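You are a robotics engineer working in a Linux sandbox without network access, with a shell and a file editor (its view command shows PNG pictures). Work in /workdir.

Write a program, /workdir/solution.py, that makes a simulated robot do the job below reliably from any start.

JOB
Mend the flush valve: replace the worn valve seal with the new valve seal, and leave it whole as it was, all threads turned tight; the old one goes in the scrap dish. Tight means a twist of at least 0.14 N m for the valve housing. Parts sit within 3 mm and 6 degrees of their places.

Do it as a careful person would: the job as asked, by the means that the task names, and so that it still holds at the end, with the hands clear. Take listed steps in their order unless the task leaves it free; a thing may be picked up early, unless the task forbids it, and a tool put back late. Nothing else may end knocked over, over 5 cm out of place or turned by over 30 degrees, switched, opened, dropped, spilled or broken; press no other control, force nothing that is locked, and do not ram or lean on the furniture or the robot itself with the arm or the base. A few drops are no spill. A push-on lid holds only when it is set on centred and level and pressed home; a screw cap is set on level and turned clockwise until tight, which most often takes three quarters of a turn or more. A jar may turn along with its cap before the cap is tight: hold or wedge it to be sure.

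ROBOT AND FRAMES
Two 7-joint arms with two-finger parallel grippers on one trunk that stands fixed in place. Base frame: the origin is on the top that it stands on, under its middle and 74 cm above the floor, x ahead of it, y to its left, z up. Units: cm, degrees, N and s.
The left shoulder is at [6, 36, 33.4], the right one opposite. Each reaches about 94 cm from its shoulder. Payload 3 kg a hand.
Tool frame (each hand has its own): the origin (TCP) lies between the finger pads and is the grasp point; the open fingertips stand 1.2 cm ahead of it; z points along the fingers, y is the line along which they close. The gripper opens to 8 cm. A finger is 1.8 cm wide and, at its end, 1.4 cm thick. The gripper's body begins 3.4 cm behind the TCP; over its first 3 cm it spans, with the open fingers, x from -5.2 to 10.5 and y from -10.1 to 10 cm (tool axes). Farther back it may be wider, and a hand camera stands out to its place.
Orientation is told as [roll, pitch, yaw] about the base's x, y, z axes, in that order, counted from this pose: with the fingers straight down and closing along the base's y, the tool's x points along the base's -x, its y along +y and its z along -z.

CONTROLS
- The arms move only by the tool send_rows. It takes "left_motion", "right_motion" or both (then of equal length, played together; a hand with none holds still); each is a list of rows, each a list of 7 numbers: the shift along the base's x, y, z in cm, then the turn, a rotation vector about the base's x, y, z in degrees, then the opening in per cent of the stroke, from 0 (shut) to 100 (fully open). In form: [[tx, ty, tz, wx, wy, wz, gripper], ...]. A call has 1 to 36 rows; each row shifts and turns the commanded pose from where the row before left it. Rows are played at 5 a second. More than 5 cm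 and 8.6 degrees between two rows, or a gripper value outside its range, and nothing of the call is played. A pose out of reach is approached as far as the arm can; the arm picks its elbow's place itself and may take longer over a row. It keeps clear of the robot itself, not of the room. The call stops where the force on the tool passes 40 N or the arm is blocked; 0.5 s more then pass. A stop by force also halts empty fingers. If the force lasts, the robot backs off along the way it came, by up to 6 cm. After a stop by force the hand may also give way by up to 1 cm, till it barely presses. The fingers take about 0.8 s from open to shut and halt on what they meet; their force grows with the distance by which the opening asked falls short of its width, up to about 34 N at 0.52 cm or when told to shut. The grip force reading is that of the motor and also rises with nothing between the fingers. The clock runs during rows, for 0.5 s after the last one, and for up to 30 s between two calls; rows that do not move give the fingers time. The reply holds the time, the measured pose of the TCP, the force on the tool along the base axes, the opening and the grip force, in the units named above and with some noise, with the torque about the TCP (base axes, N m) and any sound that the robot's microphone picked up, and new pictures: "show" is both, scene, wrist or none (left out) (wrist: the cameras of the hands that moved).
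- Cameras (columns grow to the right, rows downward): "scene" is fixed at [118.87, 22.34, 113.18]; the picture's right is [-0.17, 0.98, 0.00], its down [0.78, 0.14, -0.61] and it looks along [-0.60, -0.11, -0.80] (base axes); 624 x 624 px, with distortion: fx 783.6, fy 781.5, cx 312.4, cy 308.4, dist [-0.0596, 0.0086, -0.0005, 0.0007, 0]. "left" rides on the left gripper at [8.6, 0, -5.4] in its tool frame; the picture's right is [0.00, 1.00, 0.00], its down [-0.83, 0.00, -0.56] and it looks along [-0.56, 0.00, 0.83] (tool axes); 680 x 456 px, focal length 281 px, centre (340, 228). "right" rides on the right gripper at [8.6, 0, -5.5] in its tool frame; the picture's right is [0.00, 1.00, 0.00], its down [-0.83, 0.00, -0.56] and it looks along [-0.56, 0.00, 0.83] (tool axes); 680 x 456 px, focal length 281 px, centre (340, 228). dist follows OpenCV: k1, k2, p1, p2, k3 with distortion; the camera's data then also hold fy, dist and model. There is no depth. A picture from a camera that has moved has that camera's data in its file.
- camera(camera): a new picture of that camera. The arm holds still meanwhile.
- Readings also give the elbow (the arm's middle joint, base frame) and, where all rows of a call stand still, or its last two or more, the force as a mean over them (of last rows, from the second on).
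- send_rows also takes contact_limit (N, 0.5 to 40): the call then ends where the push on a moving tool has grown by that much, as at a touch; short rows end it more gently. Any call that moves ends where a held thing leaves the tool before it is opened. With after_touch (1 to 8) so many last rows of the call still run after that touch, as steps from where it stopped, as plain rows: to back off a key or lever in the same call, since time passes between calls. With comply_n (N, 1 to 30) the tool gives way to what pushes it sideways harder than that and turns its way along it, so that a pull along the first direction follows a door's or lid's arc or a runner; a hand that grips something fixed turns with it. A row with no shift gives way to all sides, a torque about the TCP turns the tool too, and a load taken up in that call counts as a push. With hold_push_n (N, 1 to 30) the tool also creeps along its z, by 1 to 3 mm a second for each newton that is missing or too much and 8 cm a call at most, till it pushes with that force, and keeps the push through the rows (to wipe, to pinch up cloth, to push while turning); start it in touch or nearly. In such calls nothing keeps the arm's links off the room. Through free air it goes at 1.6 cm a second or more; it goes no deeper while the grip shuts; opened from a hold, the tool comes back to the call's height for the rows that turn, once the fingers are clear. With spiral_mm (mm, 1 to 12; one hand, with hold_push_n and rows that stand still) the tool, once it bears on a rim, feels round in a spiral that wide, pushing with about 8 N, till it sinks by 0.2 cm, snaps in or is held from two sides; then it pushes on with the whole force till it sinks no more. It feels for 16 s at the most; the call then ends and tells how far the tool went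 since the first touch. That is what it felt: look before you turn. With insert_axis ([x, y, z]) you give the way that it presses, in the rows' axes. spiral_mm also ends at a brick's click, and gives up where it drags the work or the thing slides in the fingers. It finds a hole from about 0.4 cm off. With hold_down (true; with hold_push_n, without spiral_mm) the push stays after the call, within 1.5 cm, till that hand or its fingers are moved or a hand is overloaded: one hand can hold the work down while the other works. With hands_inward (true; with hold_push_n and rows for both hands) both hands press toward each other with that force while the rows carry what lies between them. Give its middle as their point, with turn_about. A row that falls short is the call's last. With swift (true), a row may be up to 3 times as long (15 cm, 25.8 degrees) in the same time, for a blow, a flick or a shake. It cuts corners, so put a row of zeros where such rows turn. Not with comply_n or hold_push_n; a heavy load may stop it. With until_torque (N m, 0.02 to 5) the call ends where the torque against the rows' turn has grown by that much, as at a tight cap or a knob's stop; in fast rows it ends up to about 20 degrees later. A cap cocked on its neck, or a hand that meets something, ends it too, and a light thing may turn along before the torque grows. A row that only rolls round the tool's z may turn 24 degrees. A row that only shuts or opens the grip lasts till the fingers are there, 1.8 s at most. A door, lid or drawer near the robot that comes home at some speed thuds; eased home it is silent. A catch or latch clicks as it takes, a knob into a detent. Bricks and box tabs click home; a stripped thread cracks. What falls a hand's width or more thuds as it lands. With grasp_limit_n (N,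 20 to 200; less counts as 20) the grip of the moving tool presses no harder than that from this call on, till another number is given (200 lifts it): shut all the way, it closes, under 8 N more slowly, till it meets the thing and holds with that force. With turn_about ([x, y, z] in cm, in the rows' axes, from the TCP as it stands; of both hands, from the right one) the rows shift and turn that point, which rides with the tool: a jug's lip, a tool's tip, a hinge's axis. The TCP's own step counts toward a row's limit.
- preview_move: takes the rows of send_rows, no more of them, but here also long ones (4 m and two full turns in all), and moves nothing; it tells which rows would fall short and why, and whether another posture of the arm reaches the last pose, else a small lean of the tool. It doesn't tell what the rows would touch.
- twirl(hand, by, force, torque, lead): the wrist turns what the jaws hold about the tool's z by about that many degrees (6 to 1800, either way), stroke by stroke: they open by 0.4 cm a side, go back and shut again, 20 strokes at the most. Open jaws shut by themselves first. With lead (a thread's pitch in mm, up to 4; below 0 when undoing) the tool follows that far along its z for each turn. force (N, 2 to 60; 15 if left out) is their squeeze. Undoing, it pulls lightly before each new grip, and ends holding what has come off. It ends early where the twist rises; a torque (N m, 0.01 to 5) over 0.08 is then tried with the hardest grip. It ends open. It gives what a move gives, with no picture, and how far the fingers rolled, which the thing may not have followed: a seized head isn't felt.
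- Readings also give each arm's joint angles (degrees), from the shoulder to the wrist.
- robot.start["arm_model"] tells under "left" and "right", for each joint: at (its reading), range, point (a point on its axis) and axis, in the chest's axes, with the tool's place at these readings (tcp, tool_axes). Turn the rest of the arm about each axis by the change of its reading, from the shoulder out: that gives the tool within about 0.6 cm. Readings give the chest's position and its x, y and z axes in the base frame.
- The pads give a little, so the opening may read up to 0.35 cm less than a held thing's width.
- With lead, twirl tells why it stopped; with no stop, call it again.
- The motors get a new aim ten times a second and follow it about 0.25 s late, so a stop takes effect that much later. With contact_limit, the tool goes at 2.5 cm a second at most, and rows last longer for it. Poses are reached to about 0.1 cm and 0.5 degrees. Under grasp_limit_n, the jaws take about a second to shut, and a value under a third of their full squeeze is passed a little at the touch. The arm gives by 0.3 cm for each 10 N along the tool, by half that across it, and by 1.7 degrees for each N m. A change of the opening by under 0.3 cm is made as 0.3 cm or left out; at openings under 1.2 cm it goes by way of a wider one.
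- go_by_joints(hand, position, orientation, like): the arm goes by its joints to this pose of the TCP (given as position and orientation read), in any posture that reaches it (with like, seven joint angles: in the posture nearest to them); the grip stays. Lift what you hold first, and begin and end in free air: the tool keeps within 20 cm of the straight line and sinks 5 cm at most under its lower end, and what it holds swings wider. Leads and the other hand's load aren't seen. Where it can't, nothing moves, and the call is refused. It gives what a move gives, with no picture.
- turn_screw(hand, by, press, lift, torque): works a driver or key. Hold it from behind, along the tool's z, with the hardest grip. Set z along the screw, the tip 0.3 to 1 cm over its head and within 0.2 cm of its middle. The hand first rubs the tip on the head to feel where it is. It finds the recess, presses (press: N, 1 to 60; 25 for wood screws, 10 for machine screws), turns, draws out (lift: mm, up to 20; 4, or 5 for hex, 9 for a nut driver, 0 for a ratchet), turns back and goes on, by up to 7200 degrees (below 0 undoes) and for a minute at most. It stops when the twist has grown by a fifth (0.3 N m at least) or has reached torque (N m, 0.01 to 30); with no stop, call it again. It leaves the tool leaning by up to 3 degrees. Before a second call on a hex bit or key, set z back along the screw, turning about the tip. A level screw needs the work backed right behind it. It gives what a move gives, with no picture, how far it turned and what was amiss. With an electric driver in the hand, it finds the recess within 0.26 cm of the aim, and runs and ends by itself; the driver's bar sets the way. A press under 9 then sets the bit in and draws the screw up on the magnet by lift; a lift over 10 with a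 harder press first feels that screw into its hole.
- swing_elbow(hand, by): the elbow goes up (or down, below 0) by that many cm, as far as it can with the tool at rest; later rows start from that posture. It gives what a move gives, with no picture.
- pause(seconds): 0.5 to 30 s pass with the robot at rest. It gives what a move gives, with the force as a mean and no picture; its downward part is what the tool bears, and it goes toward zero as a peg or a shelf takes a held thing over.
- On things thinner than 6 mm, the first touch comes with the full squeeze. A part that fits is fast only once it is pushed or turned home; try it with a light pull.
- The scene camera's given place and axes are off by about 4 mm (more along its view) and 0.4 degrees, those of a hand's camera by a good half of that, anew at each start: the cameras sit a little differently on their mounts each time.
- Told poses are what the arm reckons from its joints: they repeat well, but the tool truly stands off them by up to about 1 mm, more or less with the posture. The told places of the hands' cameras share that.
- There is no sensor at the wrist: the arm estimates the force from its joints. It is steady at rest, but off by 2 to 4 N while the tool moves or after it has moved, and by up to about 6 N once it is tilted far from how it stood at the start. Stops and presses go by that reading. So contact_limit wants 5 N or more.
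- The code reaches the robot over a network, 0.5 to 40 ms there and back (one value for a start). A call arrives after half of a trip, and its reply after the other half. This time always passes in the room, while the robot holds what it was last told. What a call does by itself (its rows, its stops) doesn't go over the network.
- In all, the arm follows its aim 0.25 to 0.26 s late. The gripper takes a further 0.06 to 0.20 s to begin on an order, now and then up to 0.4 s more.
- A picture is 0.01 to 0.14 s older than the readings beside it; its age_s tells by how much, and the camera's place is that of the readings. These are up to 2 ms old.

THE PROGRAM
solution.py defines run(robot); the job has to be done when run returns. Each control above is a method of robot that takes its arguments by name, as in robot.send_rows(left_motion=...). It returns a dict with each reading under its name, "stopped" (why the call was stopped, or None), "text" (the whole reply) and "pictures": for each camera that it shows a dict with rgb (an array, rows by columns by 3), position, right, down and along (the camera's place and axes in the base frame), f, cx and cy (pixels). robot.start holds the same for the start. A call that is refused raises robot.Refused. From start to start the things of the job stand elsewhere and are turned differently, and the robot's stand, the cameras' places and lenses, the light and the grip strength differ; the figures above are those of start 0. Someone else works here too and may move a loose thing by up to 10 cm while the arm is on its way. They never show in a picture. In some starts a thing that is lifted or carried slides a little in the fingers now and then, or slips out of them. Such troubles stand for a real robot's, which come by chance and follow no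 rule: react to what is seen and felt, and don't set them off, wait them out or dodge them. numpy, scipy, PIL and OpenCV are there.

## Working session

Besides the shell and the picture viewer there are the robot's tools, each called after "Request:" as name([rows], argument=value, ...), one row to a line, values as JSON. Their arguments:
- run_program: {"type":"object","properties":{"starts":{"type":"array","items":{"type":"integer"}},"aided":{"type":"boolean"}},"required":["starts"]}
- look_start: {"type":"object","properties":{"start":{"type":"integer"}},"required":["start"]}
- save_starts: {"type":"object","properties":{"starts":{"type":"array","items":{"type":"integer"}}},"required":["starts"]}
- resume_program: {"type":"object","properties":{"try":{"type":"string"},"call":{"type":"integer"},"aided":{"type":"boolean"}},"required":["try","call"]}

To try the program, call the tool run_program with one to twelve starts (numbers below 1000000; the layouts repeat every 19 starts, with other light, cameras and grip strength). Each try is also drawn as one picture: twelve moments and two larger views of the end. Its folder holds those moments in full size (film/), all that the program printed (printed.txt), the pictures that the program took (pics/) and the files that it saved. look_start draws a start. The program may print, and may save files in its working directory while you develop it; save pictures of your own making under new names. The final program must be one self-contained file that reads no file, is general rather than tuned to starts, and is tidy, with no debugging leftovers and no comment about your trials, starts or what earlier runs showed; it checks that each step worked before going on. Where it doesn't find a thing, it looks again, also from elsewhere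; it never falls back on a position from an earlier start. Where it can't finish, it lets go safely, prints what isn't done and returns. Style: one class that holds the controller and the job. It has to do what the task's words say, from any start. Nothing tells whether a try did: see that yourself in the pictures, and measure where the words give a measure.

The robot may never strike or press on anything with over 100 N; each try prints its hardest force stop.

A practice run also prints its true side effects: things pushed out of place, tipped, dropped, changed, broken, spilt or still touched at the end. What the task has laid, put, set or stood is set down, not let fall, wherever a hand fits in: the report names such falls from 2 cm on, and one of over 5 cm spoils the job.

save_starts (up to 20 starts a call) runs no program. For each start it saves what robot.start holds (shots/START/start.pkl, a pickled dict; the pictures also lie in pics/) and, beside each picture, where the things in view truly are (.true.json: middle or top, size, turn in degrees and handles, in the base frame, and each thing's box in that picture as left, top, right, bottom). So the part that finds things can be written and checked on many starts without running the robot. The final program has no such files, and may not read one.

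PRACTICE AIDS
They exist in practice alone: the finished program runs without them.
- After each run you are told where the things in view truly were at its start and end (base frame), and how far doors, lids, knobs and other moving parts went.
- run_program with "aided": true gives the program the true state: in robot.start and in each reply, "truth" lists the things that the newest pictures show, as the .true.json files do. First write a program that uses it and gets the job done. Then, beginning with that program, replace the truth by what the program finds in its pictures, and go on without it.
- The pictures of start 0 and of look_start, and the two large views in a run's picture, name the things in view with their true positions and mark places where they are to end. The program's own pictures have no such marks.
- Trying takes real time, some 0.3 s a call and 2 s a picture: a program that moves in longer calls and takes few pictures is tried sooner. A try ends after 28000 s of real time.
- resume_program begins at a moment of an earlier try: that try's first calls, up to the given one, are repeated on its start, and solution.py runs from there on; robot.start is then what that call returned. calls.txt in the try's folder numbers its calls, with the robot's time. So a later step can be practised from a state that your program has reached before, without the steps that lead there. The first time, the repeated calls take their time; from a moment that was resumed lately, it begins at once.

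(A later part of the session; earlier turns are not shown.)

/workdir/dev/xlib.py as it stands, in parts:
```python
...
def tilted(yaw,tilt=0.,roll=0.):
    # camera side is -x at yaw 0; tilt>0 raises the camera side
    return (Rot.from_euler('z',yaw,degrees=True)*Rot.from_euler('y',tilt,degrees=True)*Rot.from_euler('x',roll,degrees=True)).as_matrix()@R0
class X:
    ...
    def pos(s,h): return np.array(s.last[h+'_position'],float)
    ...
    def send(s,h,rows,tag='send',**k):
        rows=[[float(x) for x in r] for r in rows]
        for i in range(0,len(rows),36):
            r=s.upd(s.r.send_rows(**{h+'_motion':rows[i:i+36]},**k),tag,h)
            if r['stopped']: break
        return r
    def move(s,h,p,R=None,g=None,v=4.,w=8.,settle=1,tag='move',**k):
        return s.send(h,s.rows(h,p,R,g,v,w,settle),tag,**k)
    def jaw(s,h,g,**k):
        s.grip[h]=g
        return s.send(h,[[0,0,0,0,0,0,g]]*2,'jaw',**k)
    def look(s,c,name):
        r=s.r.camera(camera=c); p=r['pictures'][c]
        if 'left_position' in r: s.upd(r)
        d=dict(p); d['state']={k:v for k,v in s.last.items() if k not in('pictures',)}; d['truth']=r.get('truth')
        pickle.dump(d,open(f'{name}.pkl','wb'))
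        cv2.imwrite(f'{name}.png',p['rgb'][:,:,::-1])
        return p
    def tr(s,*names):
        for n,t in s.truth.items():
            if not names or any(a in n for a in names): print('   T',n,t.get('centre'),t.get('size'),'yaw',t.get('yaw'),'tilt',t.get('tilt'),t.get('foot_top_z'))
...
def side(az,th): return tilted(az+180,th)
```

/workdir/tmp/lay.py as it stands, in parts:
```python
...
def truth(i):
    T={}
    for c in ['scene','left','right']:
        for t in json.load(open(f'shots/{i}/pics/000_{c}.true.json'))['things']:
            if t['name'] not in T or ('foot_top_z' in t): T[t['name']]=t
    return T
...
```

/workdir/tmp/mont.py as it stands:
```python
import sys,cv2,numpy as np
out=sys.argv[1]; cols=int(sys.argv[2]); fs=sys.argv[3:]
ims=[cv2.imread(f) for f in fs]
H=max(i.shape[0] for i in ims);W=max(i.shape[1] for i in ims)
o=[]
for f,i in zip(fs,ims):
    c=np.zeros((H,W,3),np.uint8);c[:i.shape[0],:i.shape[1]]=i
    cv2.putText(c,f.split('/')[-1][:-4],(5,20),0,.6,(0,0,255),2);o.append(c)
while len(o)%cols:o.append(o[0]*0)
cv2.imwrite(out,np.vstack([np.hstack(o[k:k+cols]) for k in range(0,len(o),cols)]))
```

Request:
run_program(starts=[16], aided=true)

```text
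start 16: the program ran to its end; ended at 47 s after 29 calls; force stops 0; side effects: fv housing is still touched; fv button is still touched; picture: runs/004_start16/film.png
truly, at the start (base frame, cm): valve base middle [49.8, -15.3, 6.9], turned 46.0 degrees; new valve seal middle [39.6, -35.1, 1.1], turned 62.0 degrees; valve housing middle [49.8, -15.3, 7.3], turned 46.0 degrees; flush button middle [49.8, -15.3, 13.4], turned 46.0 degrees; scrap dish top [46.8, 24.8, 0.4], turned -105.0 degrees; spares tray middle [39.6, -35.1, 0.6], turned 62.0 degrees; scrap dish middle [46.8, 24.8, 1.1], turned 75.0 degrees; valve leaflet middle [22.7, 5.3, 13.3], turned 97.0 degrees
truly, at the end (base frame, cm): valve base middle [49.8, -15.3, 6.9], turned 45.0 degrees; new valve seal middle [39.6, -35.1, 1.1], turned 62.0 degrees; valve housing middle [49.8, -15.3, 7.3], turned 45.0 degrees; flush button middle [49.9, -15.3, 21.7], turned 45.0 degrees; spares tray middle [39.6, -35.1, 0.6], turned 62.0 degrees; valve leaflet middle [22.7, 5.3, 13.3], turned 97.0 degrees; scrap dish middle [46.8, 24.8, 1.1], turned 75.0 degrees
stop None [49.79, -15.31, 13.78] [0.2, -0.3, 79.6] [-1.1, -0.5, -3.0] [0.06, -0.06, 0.06] 4.0 38.8 [17.5, 8.9, 7.5, 140.6, -1.6, 30.5, -53.4]
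send t 32.0 stop None [49.79, -15.35, 13.88] [0.1, -0.3, 79.6] [-0.4, -1.4, -6.9] [0.08, -0.12, 0.04] 4.0 38.6 [17.5, 8.7, 7.4, 140.7, -1.7, 30.7, -53.3]
send t 33.3 stop None [49.79, -15.37, 13.95] [0.1, -0.2, 79.6] [-0.3, -1.2, -8.1] [0.06, -0.13, 0.04] 4.0 38.5 [17.5, 8.6, 7.4, 140.7, -1.7, 30.7, -53.3]
send t 34.6 stop None [49.79, -15.4, 14.04] [0.1, -0.2, 79.6] [0.1, -1.8, -10.1] [0.09, -0.12, 0.01] 4.0 39.0 [17.5, 8.5, 7.4, 140.7, -1.7, 30.9, -53.3]
send t 36.0 stop None [49.8, -15.44, 14.16] [0.1, -0.2, 79.6] [0.5, -2.1, -12.7] [0.09, -0.12, 0.0] 4.0 38.9 [17.5, 8.3, 7.4, 140.7, -1.7, 31.0, -53.3]
send t 37.3 stop None [49.86, -15.39, 14.23] [0.1, -0.1, 79.6] [-0.1, -2.7, -14.4] [0.04, -0.13, 0.0] 4.0 39.1 [17.5, 8.3, 7.4, 140.5, -1.8, 31.2, -53.2]
send t 38.6 stop None [49.85, -15.42, 14.32] [0.0, -0.1, 79.6] [0.4, -2.4, -16.5] [0.02, -0.1, -0.01] 4.0 39.0 [17.5, 8.2, 7.4, 140.6, -1.8, 31.3, -53.2]
send t 39.9 stop None [49.88, -15.41, 14.4] [0.0, 0.0, 79.6] [0.5, -2.7, -18.5] [-0.02, -0.12, -0.01] 4.0 38.6 [17.5, 8.1, 7.4, 140.5, -1.9, 31.4, -53.1]
send t 41.2 stop None [49.82, -15.38, 15.14] [0.2, -0.3, 79.6] [-0.2, -0.4, -0.5] [0.09, -0.07, 0.06] 4.0 39.0 [17.4, 7.0, 7.6, 140.5, -1.1, 32.4, -53.8]
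     ['heard: pop']
send t 42.6 stop None [49.81, -15.36, 15.32] [0.2, -0.3, 79.6] [0.1, -0.1, -0.6] [0.06, -0.01, 0.0] 4.0 39.0 [17.4, 6.8, 7.6, 140.5, -1.0, 32.7, -53.9]
send t 43.9 stop None [49.81, -15.38, 15.39] [0.2, -0.3, 79.6] [0.0, -0.3, -0.5] [0.07, -0.02, -0.01] 4.0 39.2 [17.3, 6.6, 7.7, 140.5, -1.0, 32.9, -53.9]
send t 45.2 stop None [49.8, -15.37, 15.52] [0.2, -0.3, 79.6] [-0.1, -0.8, -0.3] [0.13, -0.06, -0.01] 4.0 39.4 [17.3, 6.5, 7.7, 140.5, -0.9, 33.0, -53.9]
   T valve base [49.8, -15.3, 6.9] [11.6, 8.4, 13.8] yaw 45.0 tilt 0 [0.0, 13.8]
   T valve housing [49.8, -15.3, 7.3] [5.7, 5.7, 10.2] yaw 45.0 tilt 0 [2.2, 12.4]
   T flush button [49.8, -15.4, 15.1] [4.2, 4.2, 1.9] yaw 45.0 tilt 0 [14.2, 16.1]
move t 47.0 stop None [49.84, -15.28, 22.06] [0.2, -0.3, 79.6] [-1.3, -0.3, -0.7] [0.01, -0.12, -0.09] 4.0 39.0 [17.2, -1.5, 8.0, 138.4, 0.8, 43.0, -55.1]
   T valve base [49.8, -15.3, 6.9] [11.6, 8.4, 13.8] yaw 45.0 tilt 0 [0.0, 13.8]
   T valve housing [49.8, -15.3, 7.3] [5.7, 5.7, 10.2] yaw 45.0 tilt 0 [2.2, 12.4]
   T flush button [49.9, -15.3, 21.7] [4.2, 4.2, 1.9] yaw 45.0 tilt 0 [20.7, 22.6]
```

```bash
cd /workdir; d=$(ls -d runs/* | tail -1); echo $d; cat $d/printed.txt | cut -c1-220; cd $d;  python3 ../../tmp/mont.py ../../tmp/m.png 3 c0.png c1.png c2.png c3.png c5.png c6.png
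```

```text
runs/004_start16
move t 1.2 stop None [49.97, -35.96, 32.0] [0.0, 0.0, 0.0] [-0.3, 0.5, 0.3] [0.07, -0.04, -0.04] 8.0 0.0 [-0.1, -17.8, 0.2, 139.7, 0.1, 58.1, 0.0]
move t 2.7 stop None [52.0, 5.04, 30.01] [0.0, 0.0, -0.1] [0.5, -0.1, 0.1] [0.05, 0.16, 0.17] 8.0 0.1 [21.6, 3.0, 12.5, 119.8, -0.8, 57.3, 34.4]
move t 6.4 stop None [51.9, -3.46, 22.08] [10.2, 89.8, 90.2] [-0.1, 1.0, 0.1] [0.34, -0.1, 0.37] 8.0 0.0 [4.6, 27.7, 18.9, 121.8, 95.3, 76.5, 30.4]
move t 13.2 stop None [51.83, -3.56, 7.04] [126.0, 89.8, -154.1] [0.5, -0.3, 1.9] [0.61, -0.41, 0.32] 8.0 0.1 [6.4, 49.8, 16.4, 111.3, 92.6, 76.0, 19.2]
move t 18.6 stop None [49.86, -14.95, 7.0] [-87.2, 89.6, -7.3] [0.9, -0.6, 2.0] [0.51, 0.0, 0.03] 8.0 0.1 [15.6, 54.5, 20.9, 103.0, 100.4, 67.7, 19.2]
jaw t 20.5 stop None [49.87, -14.94, 7.01] [-84.5, 89.7, -4.4] [0.7, -0.1, 2.0] [0.49, 0.0, 0.04] 5.58 38.8 [15.6, 54.5, 20.9, 103.0, 100.5, 67.6, 19.2]
move t 23.4 stop None [49.75, -15.22, 22.02] [-0.1, 0.3, 80.2] [-1.0, 0.1, -1.4] [0.05, -0.22, 0.03] 8.0 0.0 [17.7, -1.5, 7.8, 138.5, -0.2, 43.1, -54.6]
move t 27.5 stop None [49.81, -15.31, 13.77] [0.2, -0.3, 79.7] [-1.1, -0.3, -0.1] [0.05, -0.09, 0.07] 6.0 0.0 [17.5, 8.9, 7.4, 140.6, -1.6, 30.5, -53.4]
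jaw t 29.3 stop None [49.8, -15.3, 13.78] [0.2, -0.3, 79.6] [-1.0, -0.4, -0.3] [0.07, -0.07, 0.07] 4.0 38.6 [17.5, 8.9, 7.5, 140.6, -1.6, 30.5, -53.4]
send t 30.7 stop None [49.79, -15.31, 13.78] [0.2, -0.3, 79.6] [-1.1, -0.5, -3.0] [0.06, -0.06, 0.06] 4.0 38.8 [17.5, 8.9, 7.5, 140.6, -1.6, 30.5, -53.4]
send t 32.0 stop None [49.79, -15.35, 13.88] [0.1, -0.3, 79.6] [-0.4, -1.4, -6.9] [0.08, -0.12, 0.04] 4.0 38.6 [17.5, 8.7, 7.4, 140.7, -1.7, 30.7, -53.3]
send t 33.3 stop None [49.79, -15.37, 13.95] [0.1, -0.2, 79.6] [-0.3, -1.2, -8.1] [0.06, -0.13, 0.04] 4.0 38.5 [17.5, 8.6, 7.4, 140.7, -1.7, 30.7, -53.3]
send t 34.6 stop None [49.79, -15.4, 14.04] [0.1, -0.2, 79.6] [0.1, -1.8, -10.1] [0.09, -0.12, 0.01] 4.0 39.0 [17.5, 8.5, 7.4, 140.7, -1.7, 30.9, -53.3]
send t 36.0 stop None [49.8, -15.44, 14.16] [0.1, -0.2, 79.6] [0.5, -2.1, -12.7] [0.09, -0.12, 0.0] 4.0 38.9 [17.5, 8.3, 7.4, 140.7, -1.7, 31.0, -53.3]
send t 37.3 stop None [49.86, -15.39, 14.23] [0.1, -0.1, 79.6] [-0.1, -2.7, -14.4] [0.04, -0.13, 0.0] 4.0 39.1 [17.5, 8.3, 7.4, 140.5, -1.8, 31.2, -53.2]
send t 38.6 stop None [49.85, -15.42, 14.32] [0.0, -0.1, 79.6] [0.4, -2.4, -16.5] [0.02, -0.1, -0.01] 4.0 39.0 [17.5, 8.2, 7.4, 140.6, -1.8, 31.3, -53.2]
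send t 39.9 stop None [49.88, -15.41, 14.4] [0.0, 0.0, 79.6] [0.5, -2.7, -18.5] [-0.02, -0.12, -0.01] 4.0 38.6 [17.5, 8.1, 7.4, 140.5, -1.9, 31.4, -53.1]
send t 41.2 stop None [49.82, -15.38, 15.14] [0.2, -0.3, 79.6] [-0.2, -0.4, -0.5] [0.09, -0.07, 0.06] 4.0 39.0 [17.4, 7.0, 7.6, 140.5, -1.1, 32.4, -53.8]
     ['heard: pop']
send t 42.6 stop None [49.81, -15.36, 15.32] [0.2, -0.3, 79.6] [0.1, -0.1, -0.6] [0.06, -0.01, 0.0] 4.0 39.0 [17.4, 6.8, 7.6, 140.5, -1.0, 32.7, -53.9]
send t 43.9 stop None [49.81, -15.38, 15.39] [0.2, -0.3, 79.6] [0.0, -0.3, -0.5] [0.07, -0.02, -0.01] 4.0 39.2 [17.3, 6.6, 7.7, 140.5, -1.0, 32.9, -53.9]
send t 45.2 stop None [49.8, -15.37, 15.52] [0.2, -0.3, 79.6] [-0.1, -0.8, -0.3] [0.13, -0.06, -0.01] 4.0 39.4 [17.3, 6.5, 7.7, 140.5, -0.9, 33.0, -53.9]
   T valve base [49.8, -15.3, 6.9] [11.6, 8.4, 13.8] yaw 45.0 tilt 0 [0.0, 13.8]
   T valve housing [49.8, -15.3, 7.3] [5.7, 5.7, 10.2] yaw 45.0 tilt 0 [2.2, 12.4]
   T flush button [49.8, -15.4, 15.1] [4.2, 4.2, 1.9] yaw 45.0 tilt 0 [14.2, 16.1]
move t 47.0 stop None [49.84, -15.28, 22.06] [0.2, -0.3, 79.6] [-1.3, -0.3, -0.7] [0.01, -0.12, -0.09] 4.0 39.0 [17.2, -1.5, 8.0, 138.4, 0.8, 43.0, -55.1]
   T valve base [49.8, -15.3, 6.9] [11.6, 8.4, 13.8] yaw 45.0 tilt 0 [0.0, 13.8]
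   T valve housing [49.8, -15.3, 7.3] [5.7, 5.7, 10.2] yaw 45.0 tilt 0 [2.2, 12.4]
   T flush button [49.9, -15.3, 21.7] [4.2, 4.2, 1.9] yaw 45.0 tilt 0 [20.7, 22.6]
```

View /workdir/tmp/m.png

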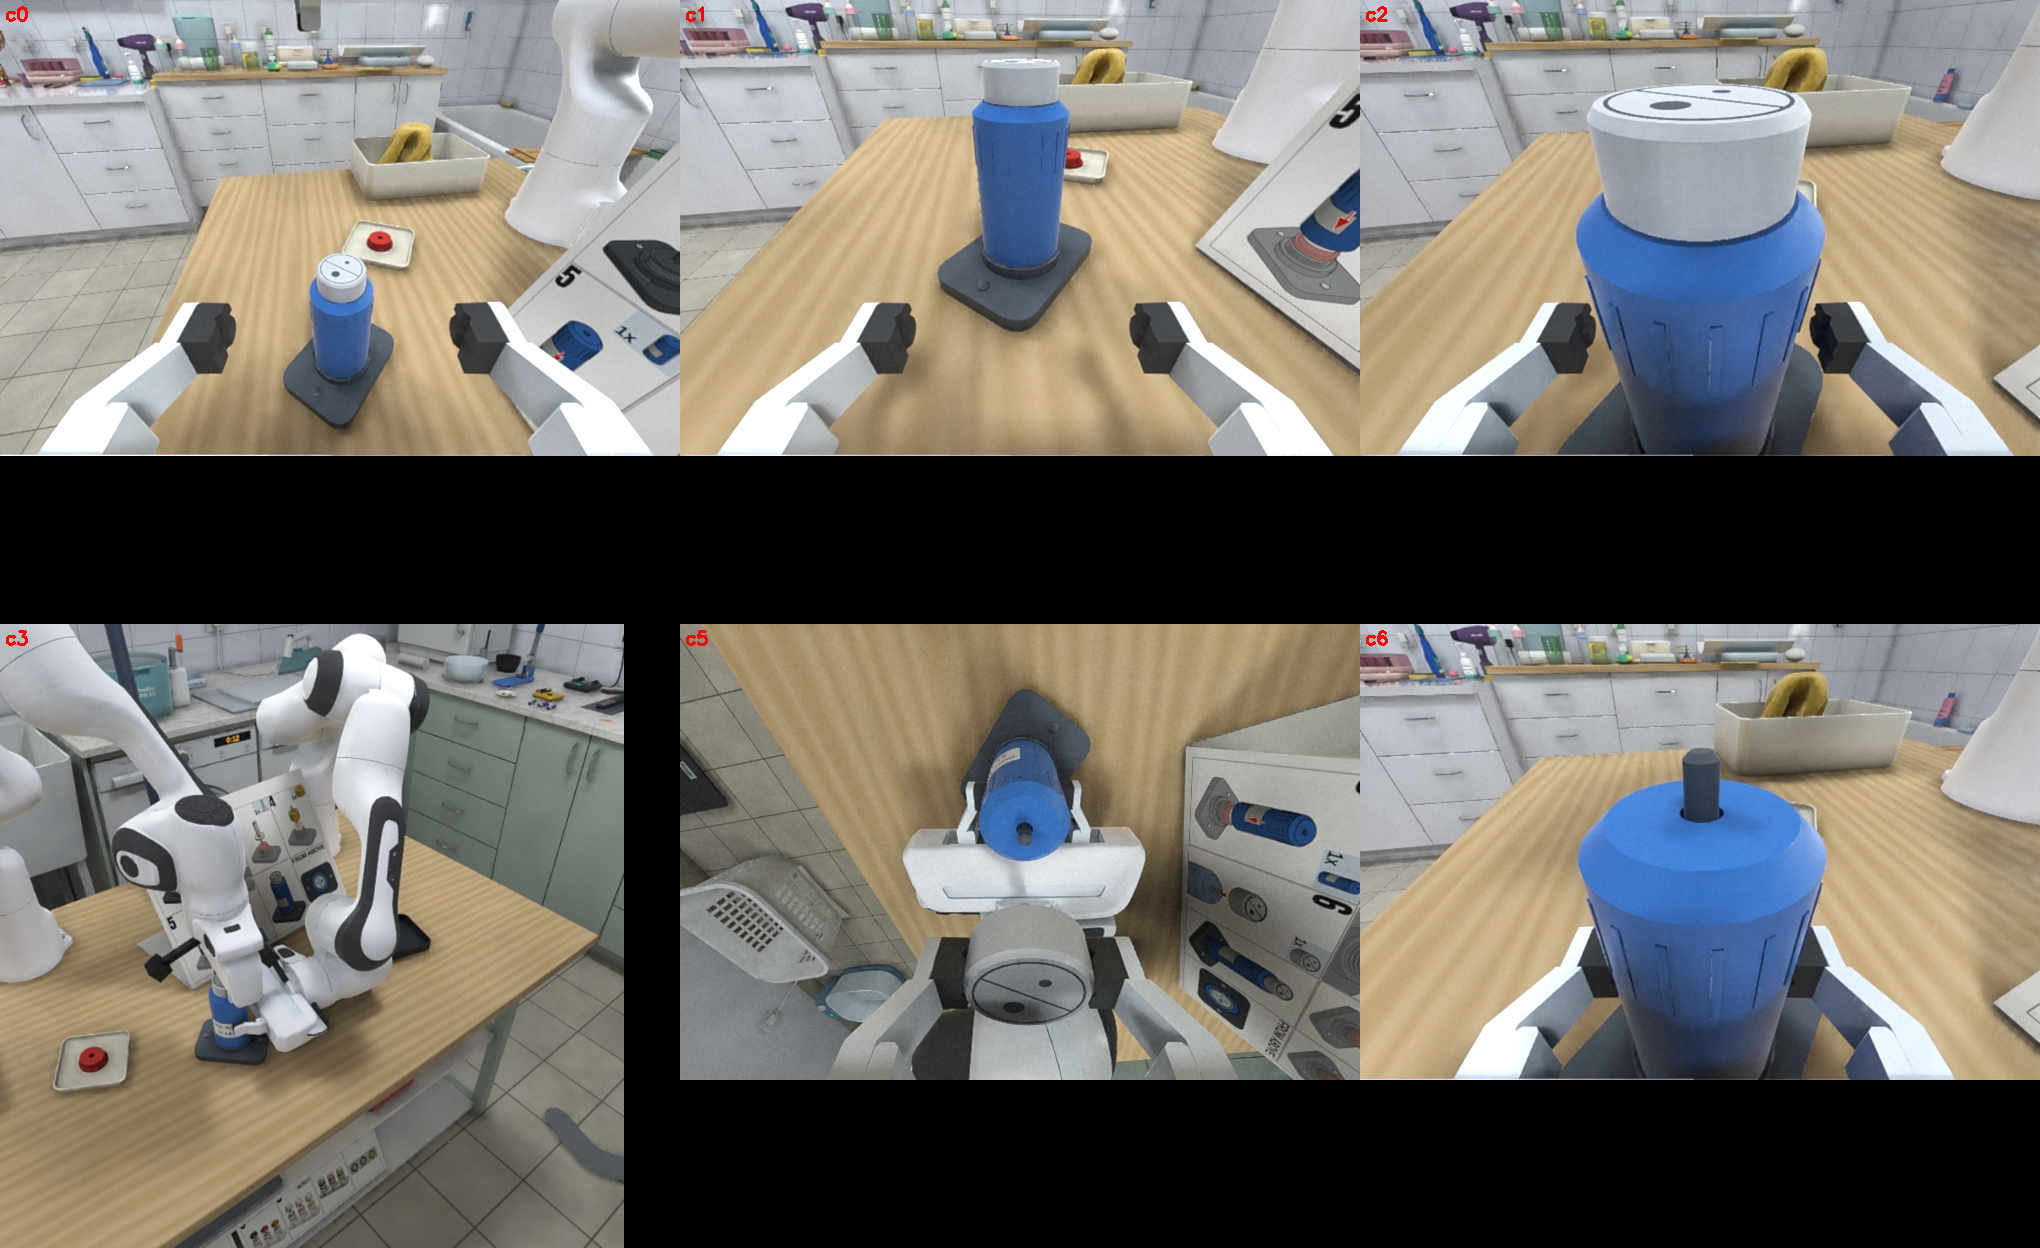

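```bash
cd /workdir; cat >> dev/xlib.py <<'E'
def brief(x,*names):
    print('   T',' | '.join(f"{n.split()[-1]} {t['centre']} y{t['yaw']} t{t['tilt']} {t['foot_top_z']}" for n,t in x.truth.items() if any(a in n for a in names) and 'tilt' in t))
E
cat > dev/e4.py <<'E'
def run(robot):
    x=X(robot); h='right'; o='left'
    x.grip={'left':0,'right':0}
    V=np.array([49.8,-15.3,0])
    RS=side(-100,90); d=RS[:,2]; RW=tilted(80)
    x.jaw(o,100)
    x.move(o,V-12*d+[0,0,9],RS,v=2)
    P=np.array([58,-32,0.])
    x.move(h,P+[0,0,22],RW); x.move(h,P+[0,0,3],RW,v=3)
    x.move(h,P+[0,0,1.0],v=.2,contact_limit=5)
    x.jaw(h,75)
    x.move(h,P+[0,0,20],RW)
    RW=tilted(-60)
    x.move(h,V+[0,0,19],RW,g=100); x.look(h,'d0'); brief(x,'base','housing','button')
    x.move(h,V+[0,0,11.0],RW,v=1.5,contact_limit=10)
    x.jaw(h,0,grasp_limit_n=200)
    x.send(h,[[0]*7]*5,hold_push_n=20,hold_down=True)
    for i in range(8):
        x.send(h,[[0,0,0,0,0,2.5,0],[0]*7,[0]*7,[0]*7],hold_push_n=20,hold_down=True)
    x.look(o,'d1'); brief(x,'base','housing')
    for i in range(4):
        x.send(h,[[0,0,0,0,0,8,0]]*5+[[0]*7]*2,hold_push_n=20,hold_down=True)
        x.look(o,f'd2{i}'); brief(x,'base','housing')
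E
cat dev/xlib.py dev/e4.py > solution.py
```

```text
(no output)
```

Request:
resume_program(try="runs/004_start16", call=29, aided=true)

```text
start 16: the program ran to its end; ended at 90 s after 29 calls; force stops 0; side effects: fv housing is still touched; picture: runs/005_start16/film.png
truly, at the start (base frame, cm): valve base middle [49.8, -15.3, 6.9], turned 46.0 degrees; new valve seal middle [39.6, -35.1, 1.1], turned 62.0 degrees; valve housing middle [49.8, -15.3, 7.3], turned 46.0 degrees; flush button middle [49.8, -15.3, 13.4], turned 46.0 degrees; scrap dish top [46.8, 24.8, 0.4], turned -105.0 degrees; spares tray middle [39.6, -35.1, 0.6], turned 62.0 degrees; scrap dish middle [46.8, 24.8, 1.1], turned 75.0 degrees; valve leaflet middle [22.7, 5.3, 13.3], turned 97.0 degrees
truly, at the end (base frame, cm): valve base middle [50.0, -15.3, 6.9], turned 47.0 degrees; new valve seal middle [39.6, -35.1, 1.1], turned 62.0 degrees; valve housing middle [50.0, -15.3, 7.5], turned -135.0 degrees; flush button middle [58.0, -31.9, 1.0], turned 46.0 degrees; spares tray middle [39.6, -35.1, 0.6], turned 62.0 degrees; valve leaflet middle [22.7, 5.3, 13.3], turned 97.0 degrees; scrap dish middle [46.8, 24.8, 1.1], turned 75.0 degrees
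None [49.91, -15.29, 11.02] [0.0, -0.1, -59.7] [-3.1, -3.1, 17.6] [0.01, 0.05, 0.11] 5.5 38.6 [19.9, 13.0, 5.0, 140.4, -2.8, 26.6, 87.0]
send t 72.4 stop None [49.95, -15.29, 11.02] [0.0, -0.1, -57.7] [-4.4, -2.8, 20.8] [0.04, 0.09, -0.15] 5.5 38.8 [19.6, 13.1, 5.3, 140.3, -2.9, 26.7, 85.1]
send t 73.7 stop None [49.96, -15.3, 11.04] [0.0, -0.1, -55.1] [-4.9, -2.2, 20.2] [0.09, 0.08, -0.09] 5.5 38.7 [19.1, 13.1, 5.7, 140.3, -3.1, 26.7, 82.6]
send t 75.1 stop None [49.98, -15.3, 11.04] [0.0, -0.1, -52.8] [-4.4, -2.2, 18.4] [0.13, 0.04, -0.13] 5.5 38.6 [18.8, 13.2, 6.1, 140.2, -3.3, 26.7, 80.4]
send t 76.4 stop None [49.99, -15.29, 11.04] [0.0, -0.1, -50.4] [-4.3, -2.6, 21.1] [0.08, 0.2, -0.13] 5.5 39.0 [18.4, 13.2, 6.4, 140.2, -3.5, 26.7, 78.2]
send t 77.7 stop None [49.99, -15.29, 11.05] [0.1, -0.1, -47.4] [-1.6, -0.6, 20.1] [0.06, 0.23, -0.11] 5.5 38.6 [17.9, 13.2, 6.9, 140.2, -3.7, 26.6, 75.4]
send t 79.0 stop None [50.0, -15.29, 11.05] [0.0, -0.1, -45.1] [-3.1, -2.2, 19.8] [-0.02, 0.17, -0.06] 5.5 39.4 [17.5, 13.2, 7.2, 140.2, -3.9, 26.7, 73.1]
send t 80.3 stop None [50.0, -15.29, 11.05] [0.1, -0.2, -42.7] [-2.2, 0.6, 19.5] [0.05, 0.34, -0.12] 5.5 38.6 [17.1, 13.2, 7.6, 140.2, -4.1, 26.6, 70.9]
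send t 81.7 stop None [50.0, -15.29, 11.05] [0.1, -0.2, -40.2] [-1.2, -1.5, 21.2] [-0.06, 0.27, -0.12] 5.5 38.8 [16.8, 13.2, 7.9, 140.3, -4.4, 26.6, 68.6]
   T base [50.0, -15.3, 6.9] y46.0 t0 [0.0, 13.8] | housing [50.0, -15.3, 7.3] y65.0 t0 [2.2, 12.4]
send t 83.7 stop None [50.0, -15.3, 11.08] [0.0, -0.3, 0.1] [-5.2, -3.1, 20.8] [-0.03, 0.09, -0.08] 5.5 38.7 [9.9, 13.5, 14.4, 140.3, -7.5, 26.6, 30.5]
   T base [50.0, -15.3, 6.9] y46.0 t0 [0.0, 13.8] | housing [50.0, -15.3, 7.4] y105.0 t0 [2.3, 12.5]
send t 85.6 stop None [50.01, -15.31, 11.09] [0.0, -0.3, 39.8] [-2.9, -3.9, 22.2] [0.24, 0.12, -0.06] 5.5 38.4 [3.0, 14.0, 20.8, 140.2, -10.7, 26.9, -7.0]
   T base [50.1, -15.3, 6.9] y47.0 t0 [0.0, 13.8] | housing [50.1, -15.3, 7.4] y145.0 t0 [2.3, 12.5]
send t 87.6 stop None [50.02, -15.32, 11.12] [0.0, -0.3, 79.8] [-1.9, -1.3, 22.5] [-0.16, 0.14, -0.07] 5.5 38.6 [-4.2, 14.8, 27.5, 139.9, -14.3, 27.5, -44.6]
   T base [50.1, -15.3, 6.9] y47.0 t0 [0.0, 13.8] | housing [50.1, -15.3, 7.4] y-175.0 t0 [2.3, 12.5]
send t 89.6 stop None [50.03, -15.3, 11.15] [0.0, -0.2, 120.1] [1.6, -0.9, 19.6] [0.03, 0.49, -0.13] 5.5 38.8 [-11.6, 16.0, 34.4, 139.6, -18.7, 28.4, -81.7]
   T base [50.0, -15.3, 6.9] y47.0 t0 [0.0, 13.8] | housing [50.0, -15.3, 7.5] y-135.0 t0 [2.3, 12.6]
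```

```bash
cd /workdir; d=$(ls -d runs/* | tail -1); echo $d; cat $d/printed.txt | cut -c1-260; tail -1 $d/calls.txt
```

```text
runs/005_start16
jaw t 48.2 stop None [49.89, -14.97, 6.97] [-87.0, 89.7, -7.0] [2.2, -1.4, 1.3] [0.54, 0.03, 0.06] 7.97 0.0 [15.6, 54.5, 21.0, 103.0, 100.5, 67.6, 19.3]
move t 50.1 stop None [51.8, -3.56, 9.02] [101.6, 90.0, -178.2] [1.0, -1.5, 0.6] [0.32, -0.19, 0.03] 7.97 0.0 [7.2, 46.4, 15.8, 113.5, 93.9, 76.5, 20.1]
move t 51.8 stop None [57.97, -32.15, 22.05] [-0.2, 0.0, 80.0] [-0.4, 1.2, -1.4] [0.01, 0.03, -0.05] 4.0 39.0 [6.4, 4.1, -2.1, 131.5, 0.2, 44.3, -75.9]
move t 54.0 stop None [57.97, -31.91, 2.97] [0.0, 0.0, 80.0] [0.7, 0.5, -0.6] [0.02, -0.06, -0.1] 4.0 38.9 [5.4, 29.0, -0.7, 131.2, 1.1, 19.8, -76.2]
move t 56.6 stop stopped in row 11 (right hand): the force on the tool changed by as much as was asked; the commanded pose now lies on the row's line, as far along as the tool got [58.02, -31.94, 1.35] [0.0, 0.0, 80.0] [0.2, 0.4, 0.2] [0.09, -0.03, -0.04] 4.0 
     ["stopped in row 11 (right hand): the force on the tool changed by as much as was asked; the commanded pose now lies on the row's line, as far along as the tool got"]
jaw t 57.8 stop None [58.01, -31.94, 1.35] [0.0, 0.0, 80.0] [0.3, 0.5, -0.1] [0.07, -0.03, -0.04] 6.0 0.0 [5.1, 31.6, -0.5, 130.2, 1.0, 18.2, -76.2]
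move t 59.5 stop None [58.02, -32.0, 20.02] [0.0, 0.0, 80.0] [-0.3, 0.0, 0.7] [0.05, 0.05, -0.03] 6.0 0.0 [4.4, 6.3, 0.0, 132.0, 0.1, 41.7, -75.6]
move t 63.8 stop None [49.76, -15.25, 18.92] [0.0, -0.1, -60.2] [0.4, -0.5, 1.1] [0.12, -0.08, -0.01] 8.0 0.1 [19.7, 2.1, 5.7, 139.7, -0.5, 38.3, 86.0]
   T base [49.9, -15.4, 6.9] y45.0 t0 [0.0, 13.8] | housing [49.9, -15.4, 7.3] y45.0 t0 [2.2, 12.4] | button [58.0, -31.9, 1.0] y46.0 t0 [0.0, 1.9]
move t 67.8 stop None [49.81, -15.39, 11.02] [0.0, -0.1, -60.1] [-0.6, -0.6, 0.5] [0.12, -0.13, 0.13] 8.0 0.1 [19.9, 12.9, 5.0, 140.6, -2.7, 26.6, 87.3]
jaw t 69.6 stop None [49.81, -15.38, 11.03] [0.0, -0.1, -59.7] [-0.8, -0.6, 0.7] [0.13, -0.12, 0.11] 5.5 38.7 [19.9, 12.9, 5.0, 140.6, -2.7, 26.5, 86.9]
send t 71.1 stop None [49.91, -15.29, 11.02] [0.0, -0.1, -59.7] [-3.1, -3.1, 17.6] [0.01, 0.05, 0.11] 5.5 38.6 [19.9, 13.0, 5.0, 140.4, -2.8, 26.6, 87.0]
send t 72.4 stop None [49.95, -15.29, 11.02] [0.0, -0.1, -57.7] [-4.4, -2.8, 20.8] [0.04, 0.09, -0.15] 5.5 38.8 [19.6, 13.1, 5.3, 140.3, -2.9, 26.7, 85.1]
send t 73.7 stop None [49.96, -15.3, 11.04] [0.0, -0.1, -55.1] [-4.9, -2.2, 20.2] [0.09, 0.08, -0.09] 5.5 38.7 [19.1, 13.1, 5.7, 140.3, -3.1, 26.7, 82.6]
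send t 75.1 stop None [49.98, -15.3, 11.04] [0.0, -0.1, -52.8] [-4.4, -2.2, 18.4] [0.13, 0.04, -0.13] 5.5 38.6 [18.8, 13.2, 6.1, 140.2, -3.3, 26.7, 80.4]
send t 76.4 stop None [49.99, -15.29, 11.04] [0.0, -0.1, -50.4] [-4.3, -2.6, 21.1] [0.08, 0.2, -0.13] 5.5 39.0 [18.4, 13.2, 6.4, 140.2, -3.5, 26.7, 78.2]
send t 77.7 stop None [49.99, -15.29, 11.05] [0.1, -0.1, -47.4] [-1.6, -0.6, 20.1] [0.06, 0.23, -0.11] 5.5 38.6 [17.9, 13.2, 6.9, 140.2, -3.7, 26.6, 75.4]
send t 79.0 stop None [50.0, -15.29, 11.05] [0.0, -0.1, -45.1] [-3.1, -2.2, 19.8] [-0.02, 0.17, -0.06] 5.5 39.4 [17.5, 13.2, 7.2, 140.2, -3.9, 26.7, 73.1]
send t 80.3 stop None [50.0, -15.29, 11.05] [0.1, -0.2, -42.7] [-2.2, 0.6, 19.5] [0.05, 0.34, -0.12] 5.5 38.6 [17.1, 13.2, 7.6, 140.2, -4.1, 26.6, 70.9]
send t 81.7 stop None [50.0, -15.29, 11.05] [0.1, -0.2, -40.2] [-1.2, -1.5, 21.2] [-0.06, 0.27, -0.12] 5.5 38.8 [16.8, 13.2, 7.9, 140.3, -4.4, 26.6, 68.6]
   T base [50.0, -15.3, 6.9] y46.0 t0 [0.0, 13.8] | housing [50.0, -15.3, 7.3] y65.0 t0 [2.2, 12.4]
send t 83.7 stop None [50.0, -15.3, 11.08] [0.0, -0.3, 0.1] [-5.2, -3.1, 20.8] [-0.03, 0.09, -0.08] 5.5 38.7 [9.9, 13.5, 14.4, 140.3, -7.5, 26.6, 30.5]
   T base [50.0, -15.3, 6.9] y46.0 t0 [0.0, 13.8] | housing [50.0, -15.3, 7.4] y105.0 t0 [2.3, 12.5]
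send t 85.6 stop None [50.01, -15.31, 11.09] [0.0, -0.3, 39.8] [-2.9, -3.9, 22.2] [0.24, 0.12, -0.06] 5.5 38.4 [3.0, 14.0, 20.8, 140.2, -10.7, 26.9, -7.0]
   T base [50.1, -15.3, 6.9] y47.0 t0 [0.0, 13.8] | housing [50.1, -15.3, 7.4] y145.0 t0 [2.3, 12.5]
send t 87.6 stop None [50.02, -15.32, 11.12] [0.0, -0.3, 79.8] [-1.9, -1.3, 22.5] [-0.16, 0.14, -0.07] 5.5 38.6 [-4.2, 14.8, 27.5, 139.9, -14.3, 27.5, -44.6]
   T base [50.1, -15.3, 6.9] y47.0 t0 [0.0, 13.8] | housing [50.1, -15.3, 7.4] y-175.0 t0 [2.3, 12.5]
send t 89.6 stop None [50.03, -15.3, 11.15] [0.0, -0.2, 120.1] [1.6, -0.9, 19.6] [0.03, 0.49, -0.13] 5.5 38.8 [-11.6, 16.0, 34.4, 139.6, -18.7, 28.4, -81.7]
   T base [50.0, -15.3, 6.9] y47.0 t0 [0.0, 13.8] | housing [50.0, -15.3, 7.5] y-135.0 t0 [2.3, 12.6]
58 89.6 s camera
```

```bash
cd /workdir; cat > dev/e5.py <<'E'
def run(robot):
    x=X(robot); h='right'; o='left'
    x.grip={'left':100,'right':0}
    for k in range(5):
        x.jaw(h,85)
        x.send(h,[[0,0,0,0,0,-22.5,85]]*4+[[0,0,0,0,0,0,85]])
        x.jaw(h,0)
        x.send(h,[[0]*7]*2+[[0,0,0,0,0,15,0]]*6+[[0]*7]*2,hold_push_n=10)
        x.look(o,f'e{k}'); brief(x,'base','housing')
        x.send(h,[[0,0,.3,0,0,0,0]]*2+[[0]*7]*3)
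        x.look(o,f'f{k}'); brief(x,'base','housing')
        if x.truth['valve base']['foot_top_z'][0]<.1: break
        x.send(h,[[0,0,-.25,0,0,0,0]]*2+[[0]*7]*3)
    p=x.pos(h)
    x.move(h,p+[0,0,4],v=1); x.look(o,'g0')
    x.move(h,p+[0,0,14],v=1); x.look(o,'g1');x.tr()
E
cat dev/xlib.py dev/e5.py > solution.py
```

```text
(no output)
```

Request:
resume_program(try="runs/005_start16", call=58, aided=true)

```text
start 16: the program ran to its end; ended at 145 s after 44 calls; force stops 0; side effects: fv housing is still touched; picture: runs/006_start16/film.png
truly, at the start (base frame, cm): valve base middle [49.8, -15.3, 6.9], turned 46.0 degrees; new valve seal middle [39.6, -35.1, 1.1], turned 62.0 degrees; valve housing middle [49.8, -15.3, 7.3], turned 46.0 degrees; flush button middle [49.8, -15.3, 13.4], turned 46.0 degrees; scrap dish top [46.8, 24.8, 0.4], turned -105.0 degrees; spares tray middle [39.6, -35.1, 0.6], turned 62.0 degrees; scrap dish middle [46.8, 24.8, 1.1], turned 75.0 degrees; valve leaflet middle [22.7, 5.3, 13.3], turned 97.0 degrees
truly, at the end (base frame, cm): valve base middle [49.9, -15.3, 20.9], turned 51.0 degrees; new valve seal middle [39.6, -35.1, 1.1], turned 62.0 degrees; valve housing middle [49.9, -15.3, 21.8], turned -45.0 degrees; flush button middle [58.0, -31.9, 1.0], turned 46.0 degrees; valve leaflet middle [22.7, 5.3, 13.3], turned 97.0 degrees; scrap dish middle [46.8, 24.8, 1.1], turned 75.0 degrees; spares tray middle [39.6, -35.1, 0.6], turned 62.0 degrees
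] | housing [49.9, -15.3, 7.8] y-135.0 t0 [2.7, 12.9]
send t 128.4 stop None [49.81, -15.32, 10.56] [-0.1, -0.2, 119.9] [0.1, 0.0, -4.2] [0.01, 0.03, -0.01] 5.5 38.4 [-8.9, 16.3, 31.8, 140.0, -18.3, 27.2, -81.7]
   T base [49.8, -15.3, 7.0] y50.0 t0 [0.1, 13.9] | housing [49.8, -15.3, 7.9] y-135.0 t0 [2.8, 13.0]
send t 130.0 stop None [49.87, -15.33, 10.45] [0.0, -0.3, 119.9] [-2.2, -0.6, 6.3] [-0.01, 0.15, 0.03] 5.5 39.5 [-8.8, 16.5, 31.7, 139.8, -18.5, 27.2, -81.6]
jaw t 131.7 stop None [49.87, -15.33, 10.44] [0.0, -0.3, 119.9] [-0.1, 0.3, -0.9] [0.0, 0.03, 0.02] 6.8 0.0 [-8.8, 16.5, 31.7, 139.8, -18.5, 27.2, -81.5]
send t 133.2 stop None [49.86, -15.31, 10.38] [0.0, -0.1, 29.7] [-1.6, -0.6, 4.0] [0.01, -0.15, -0.03] 6.8 0.0 [8.0, 14.5, 16.1, 140.3, -9.0, 25.9, 2.0]
jaw t 135.1 stop None [49.85, -15.32, 10.38] [-0.1, -0.1, 30.0] [-1.8, -0.4, 4.0] [0.04, -0.09, -0.05] 5.5 38.8 [8.0, 14.5, 16.0, 140.3, -9.2, 25.9, 1.9]
send t 137.6 stop None [49.89, -15.29, 10.46] [-0.1, -0.2, 119.6] [-1.0, 1.3, 10.2] [0.08, 0.14, -0.05] 5.5 39.2 [-8.3, 16.5, 31.2, 139.8, -18.4, 27.2, -81.3]
   T base [49.9, -15.3, 6.9] y51.0 t0 [0.0, 13.8] | housing [49.9, -15.3, 7.8] y-45.0 t0 [2.7, 12.9]
send t 139.1 stop None [49.79, -15.35, 10.51] [-0.1, -0.2, 120.1] [0.3, 0.7, -3.3] [0.08, 0.0, -0.02] 5.5 39.2 [-8.6, 16.2, 31.5, 140.0, -18.2, 27.2, -81.9]
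   T base [49.8, -15.3, 7.0] y51.0 t0 [0.1, 13.9] | housing [49.8, -15.3, 7.9] y-45.0 t0 [2.8, 13.0]
send t 140.7 stop None [49.83, -15.33, 10.46] [0.0, -0.1, 120.1] [-2.3, -0.1, 7.9] [0.05, 0.15, -0.01] 5.5 39.2 [-8.5, 16.4, 31.3, 139.9, -18.4, 27.2, -81.8]
move t 142.2 stop None [49.75, -15.31, 14.1] [0.0, -0.2, 120.1] [0.2, 1.1, -2.8] [-0.03, -0.03, -0.07] 5.5 39.0 [-11.2, 10.4, 35.4, 140.5, -11.2, 31.5, -86.9]
move t 145.2 stop None [49.91, -15.27, 24.46] [-0.1, -0.2, 120.1] [0.1, 0.0, -3.9] [0.02, -0.09, -0.1] 5.5 39.2 [-12.1, -4.8, 37.2, 137.1, 4.2, 46.8, -98.0]
   T valve base [49.9, -15.3, 20.9] [11.6, 8.4, 13.8] yaw 51.0 tilt 0 [14.0, 27.8]
   T new valve seal [39.6, -35.1, 1.1] [4.6, 4.4, 1.4] yaw 62.0 tilt 0 [0.4, 1.8]
   T valve housing [49.9, -15.3, 21.8] [5.7, 5.7, 10.2] yaw -45.0 tilt 0 [16.7, 26.9]
   T flush button [58.0, -31.9, 1.0] [4.2, 4.2, 1.9] yaw 46.0 tilt 0 [0.0, 1.9]
   T spares tray [39.6, -35.1, 0.6] [11.0, 11.0, 1.1] yaw 62.0 tilt 0 [0.0, 1.1]
   T valve leaflet [22.7, 5.3, 13.3] [42.0, 19.3, 26.5] yaw 97.0 tilt 0 [0.0, 26.5]
   T scrap dish [46.8, 24.8, 1.1] [11.0, 11.0, 2.2] yaw 75.0 tilt 0 [0.0, 2.2]
```

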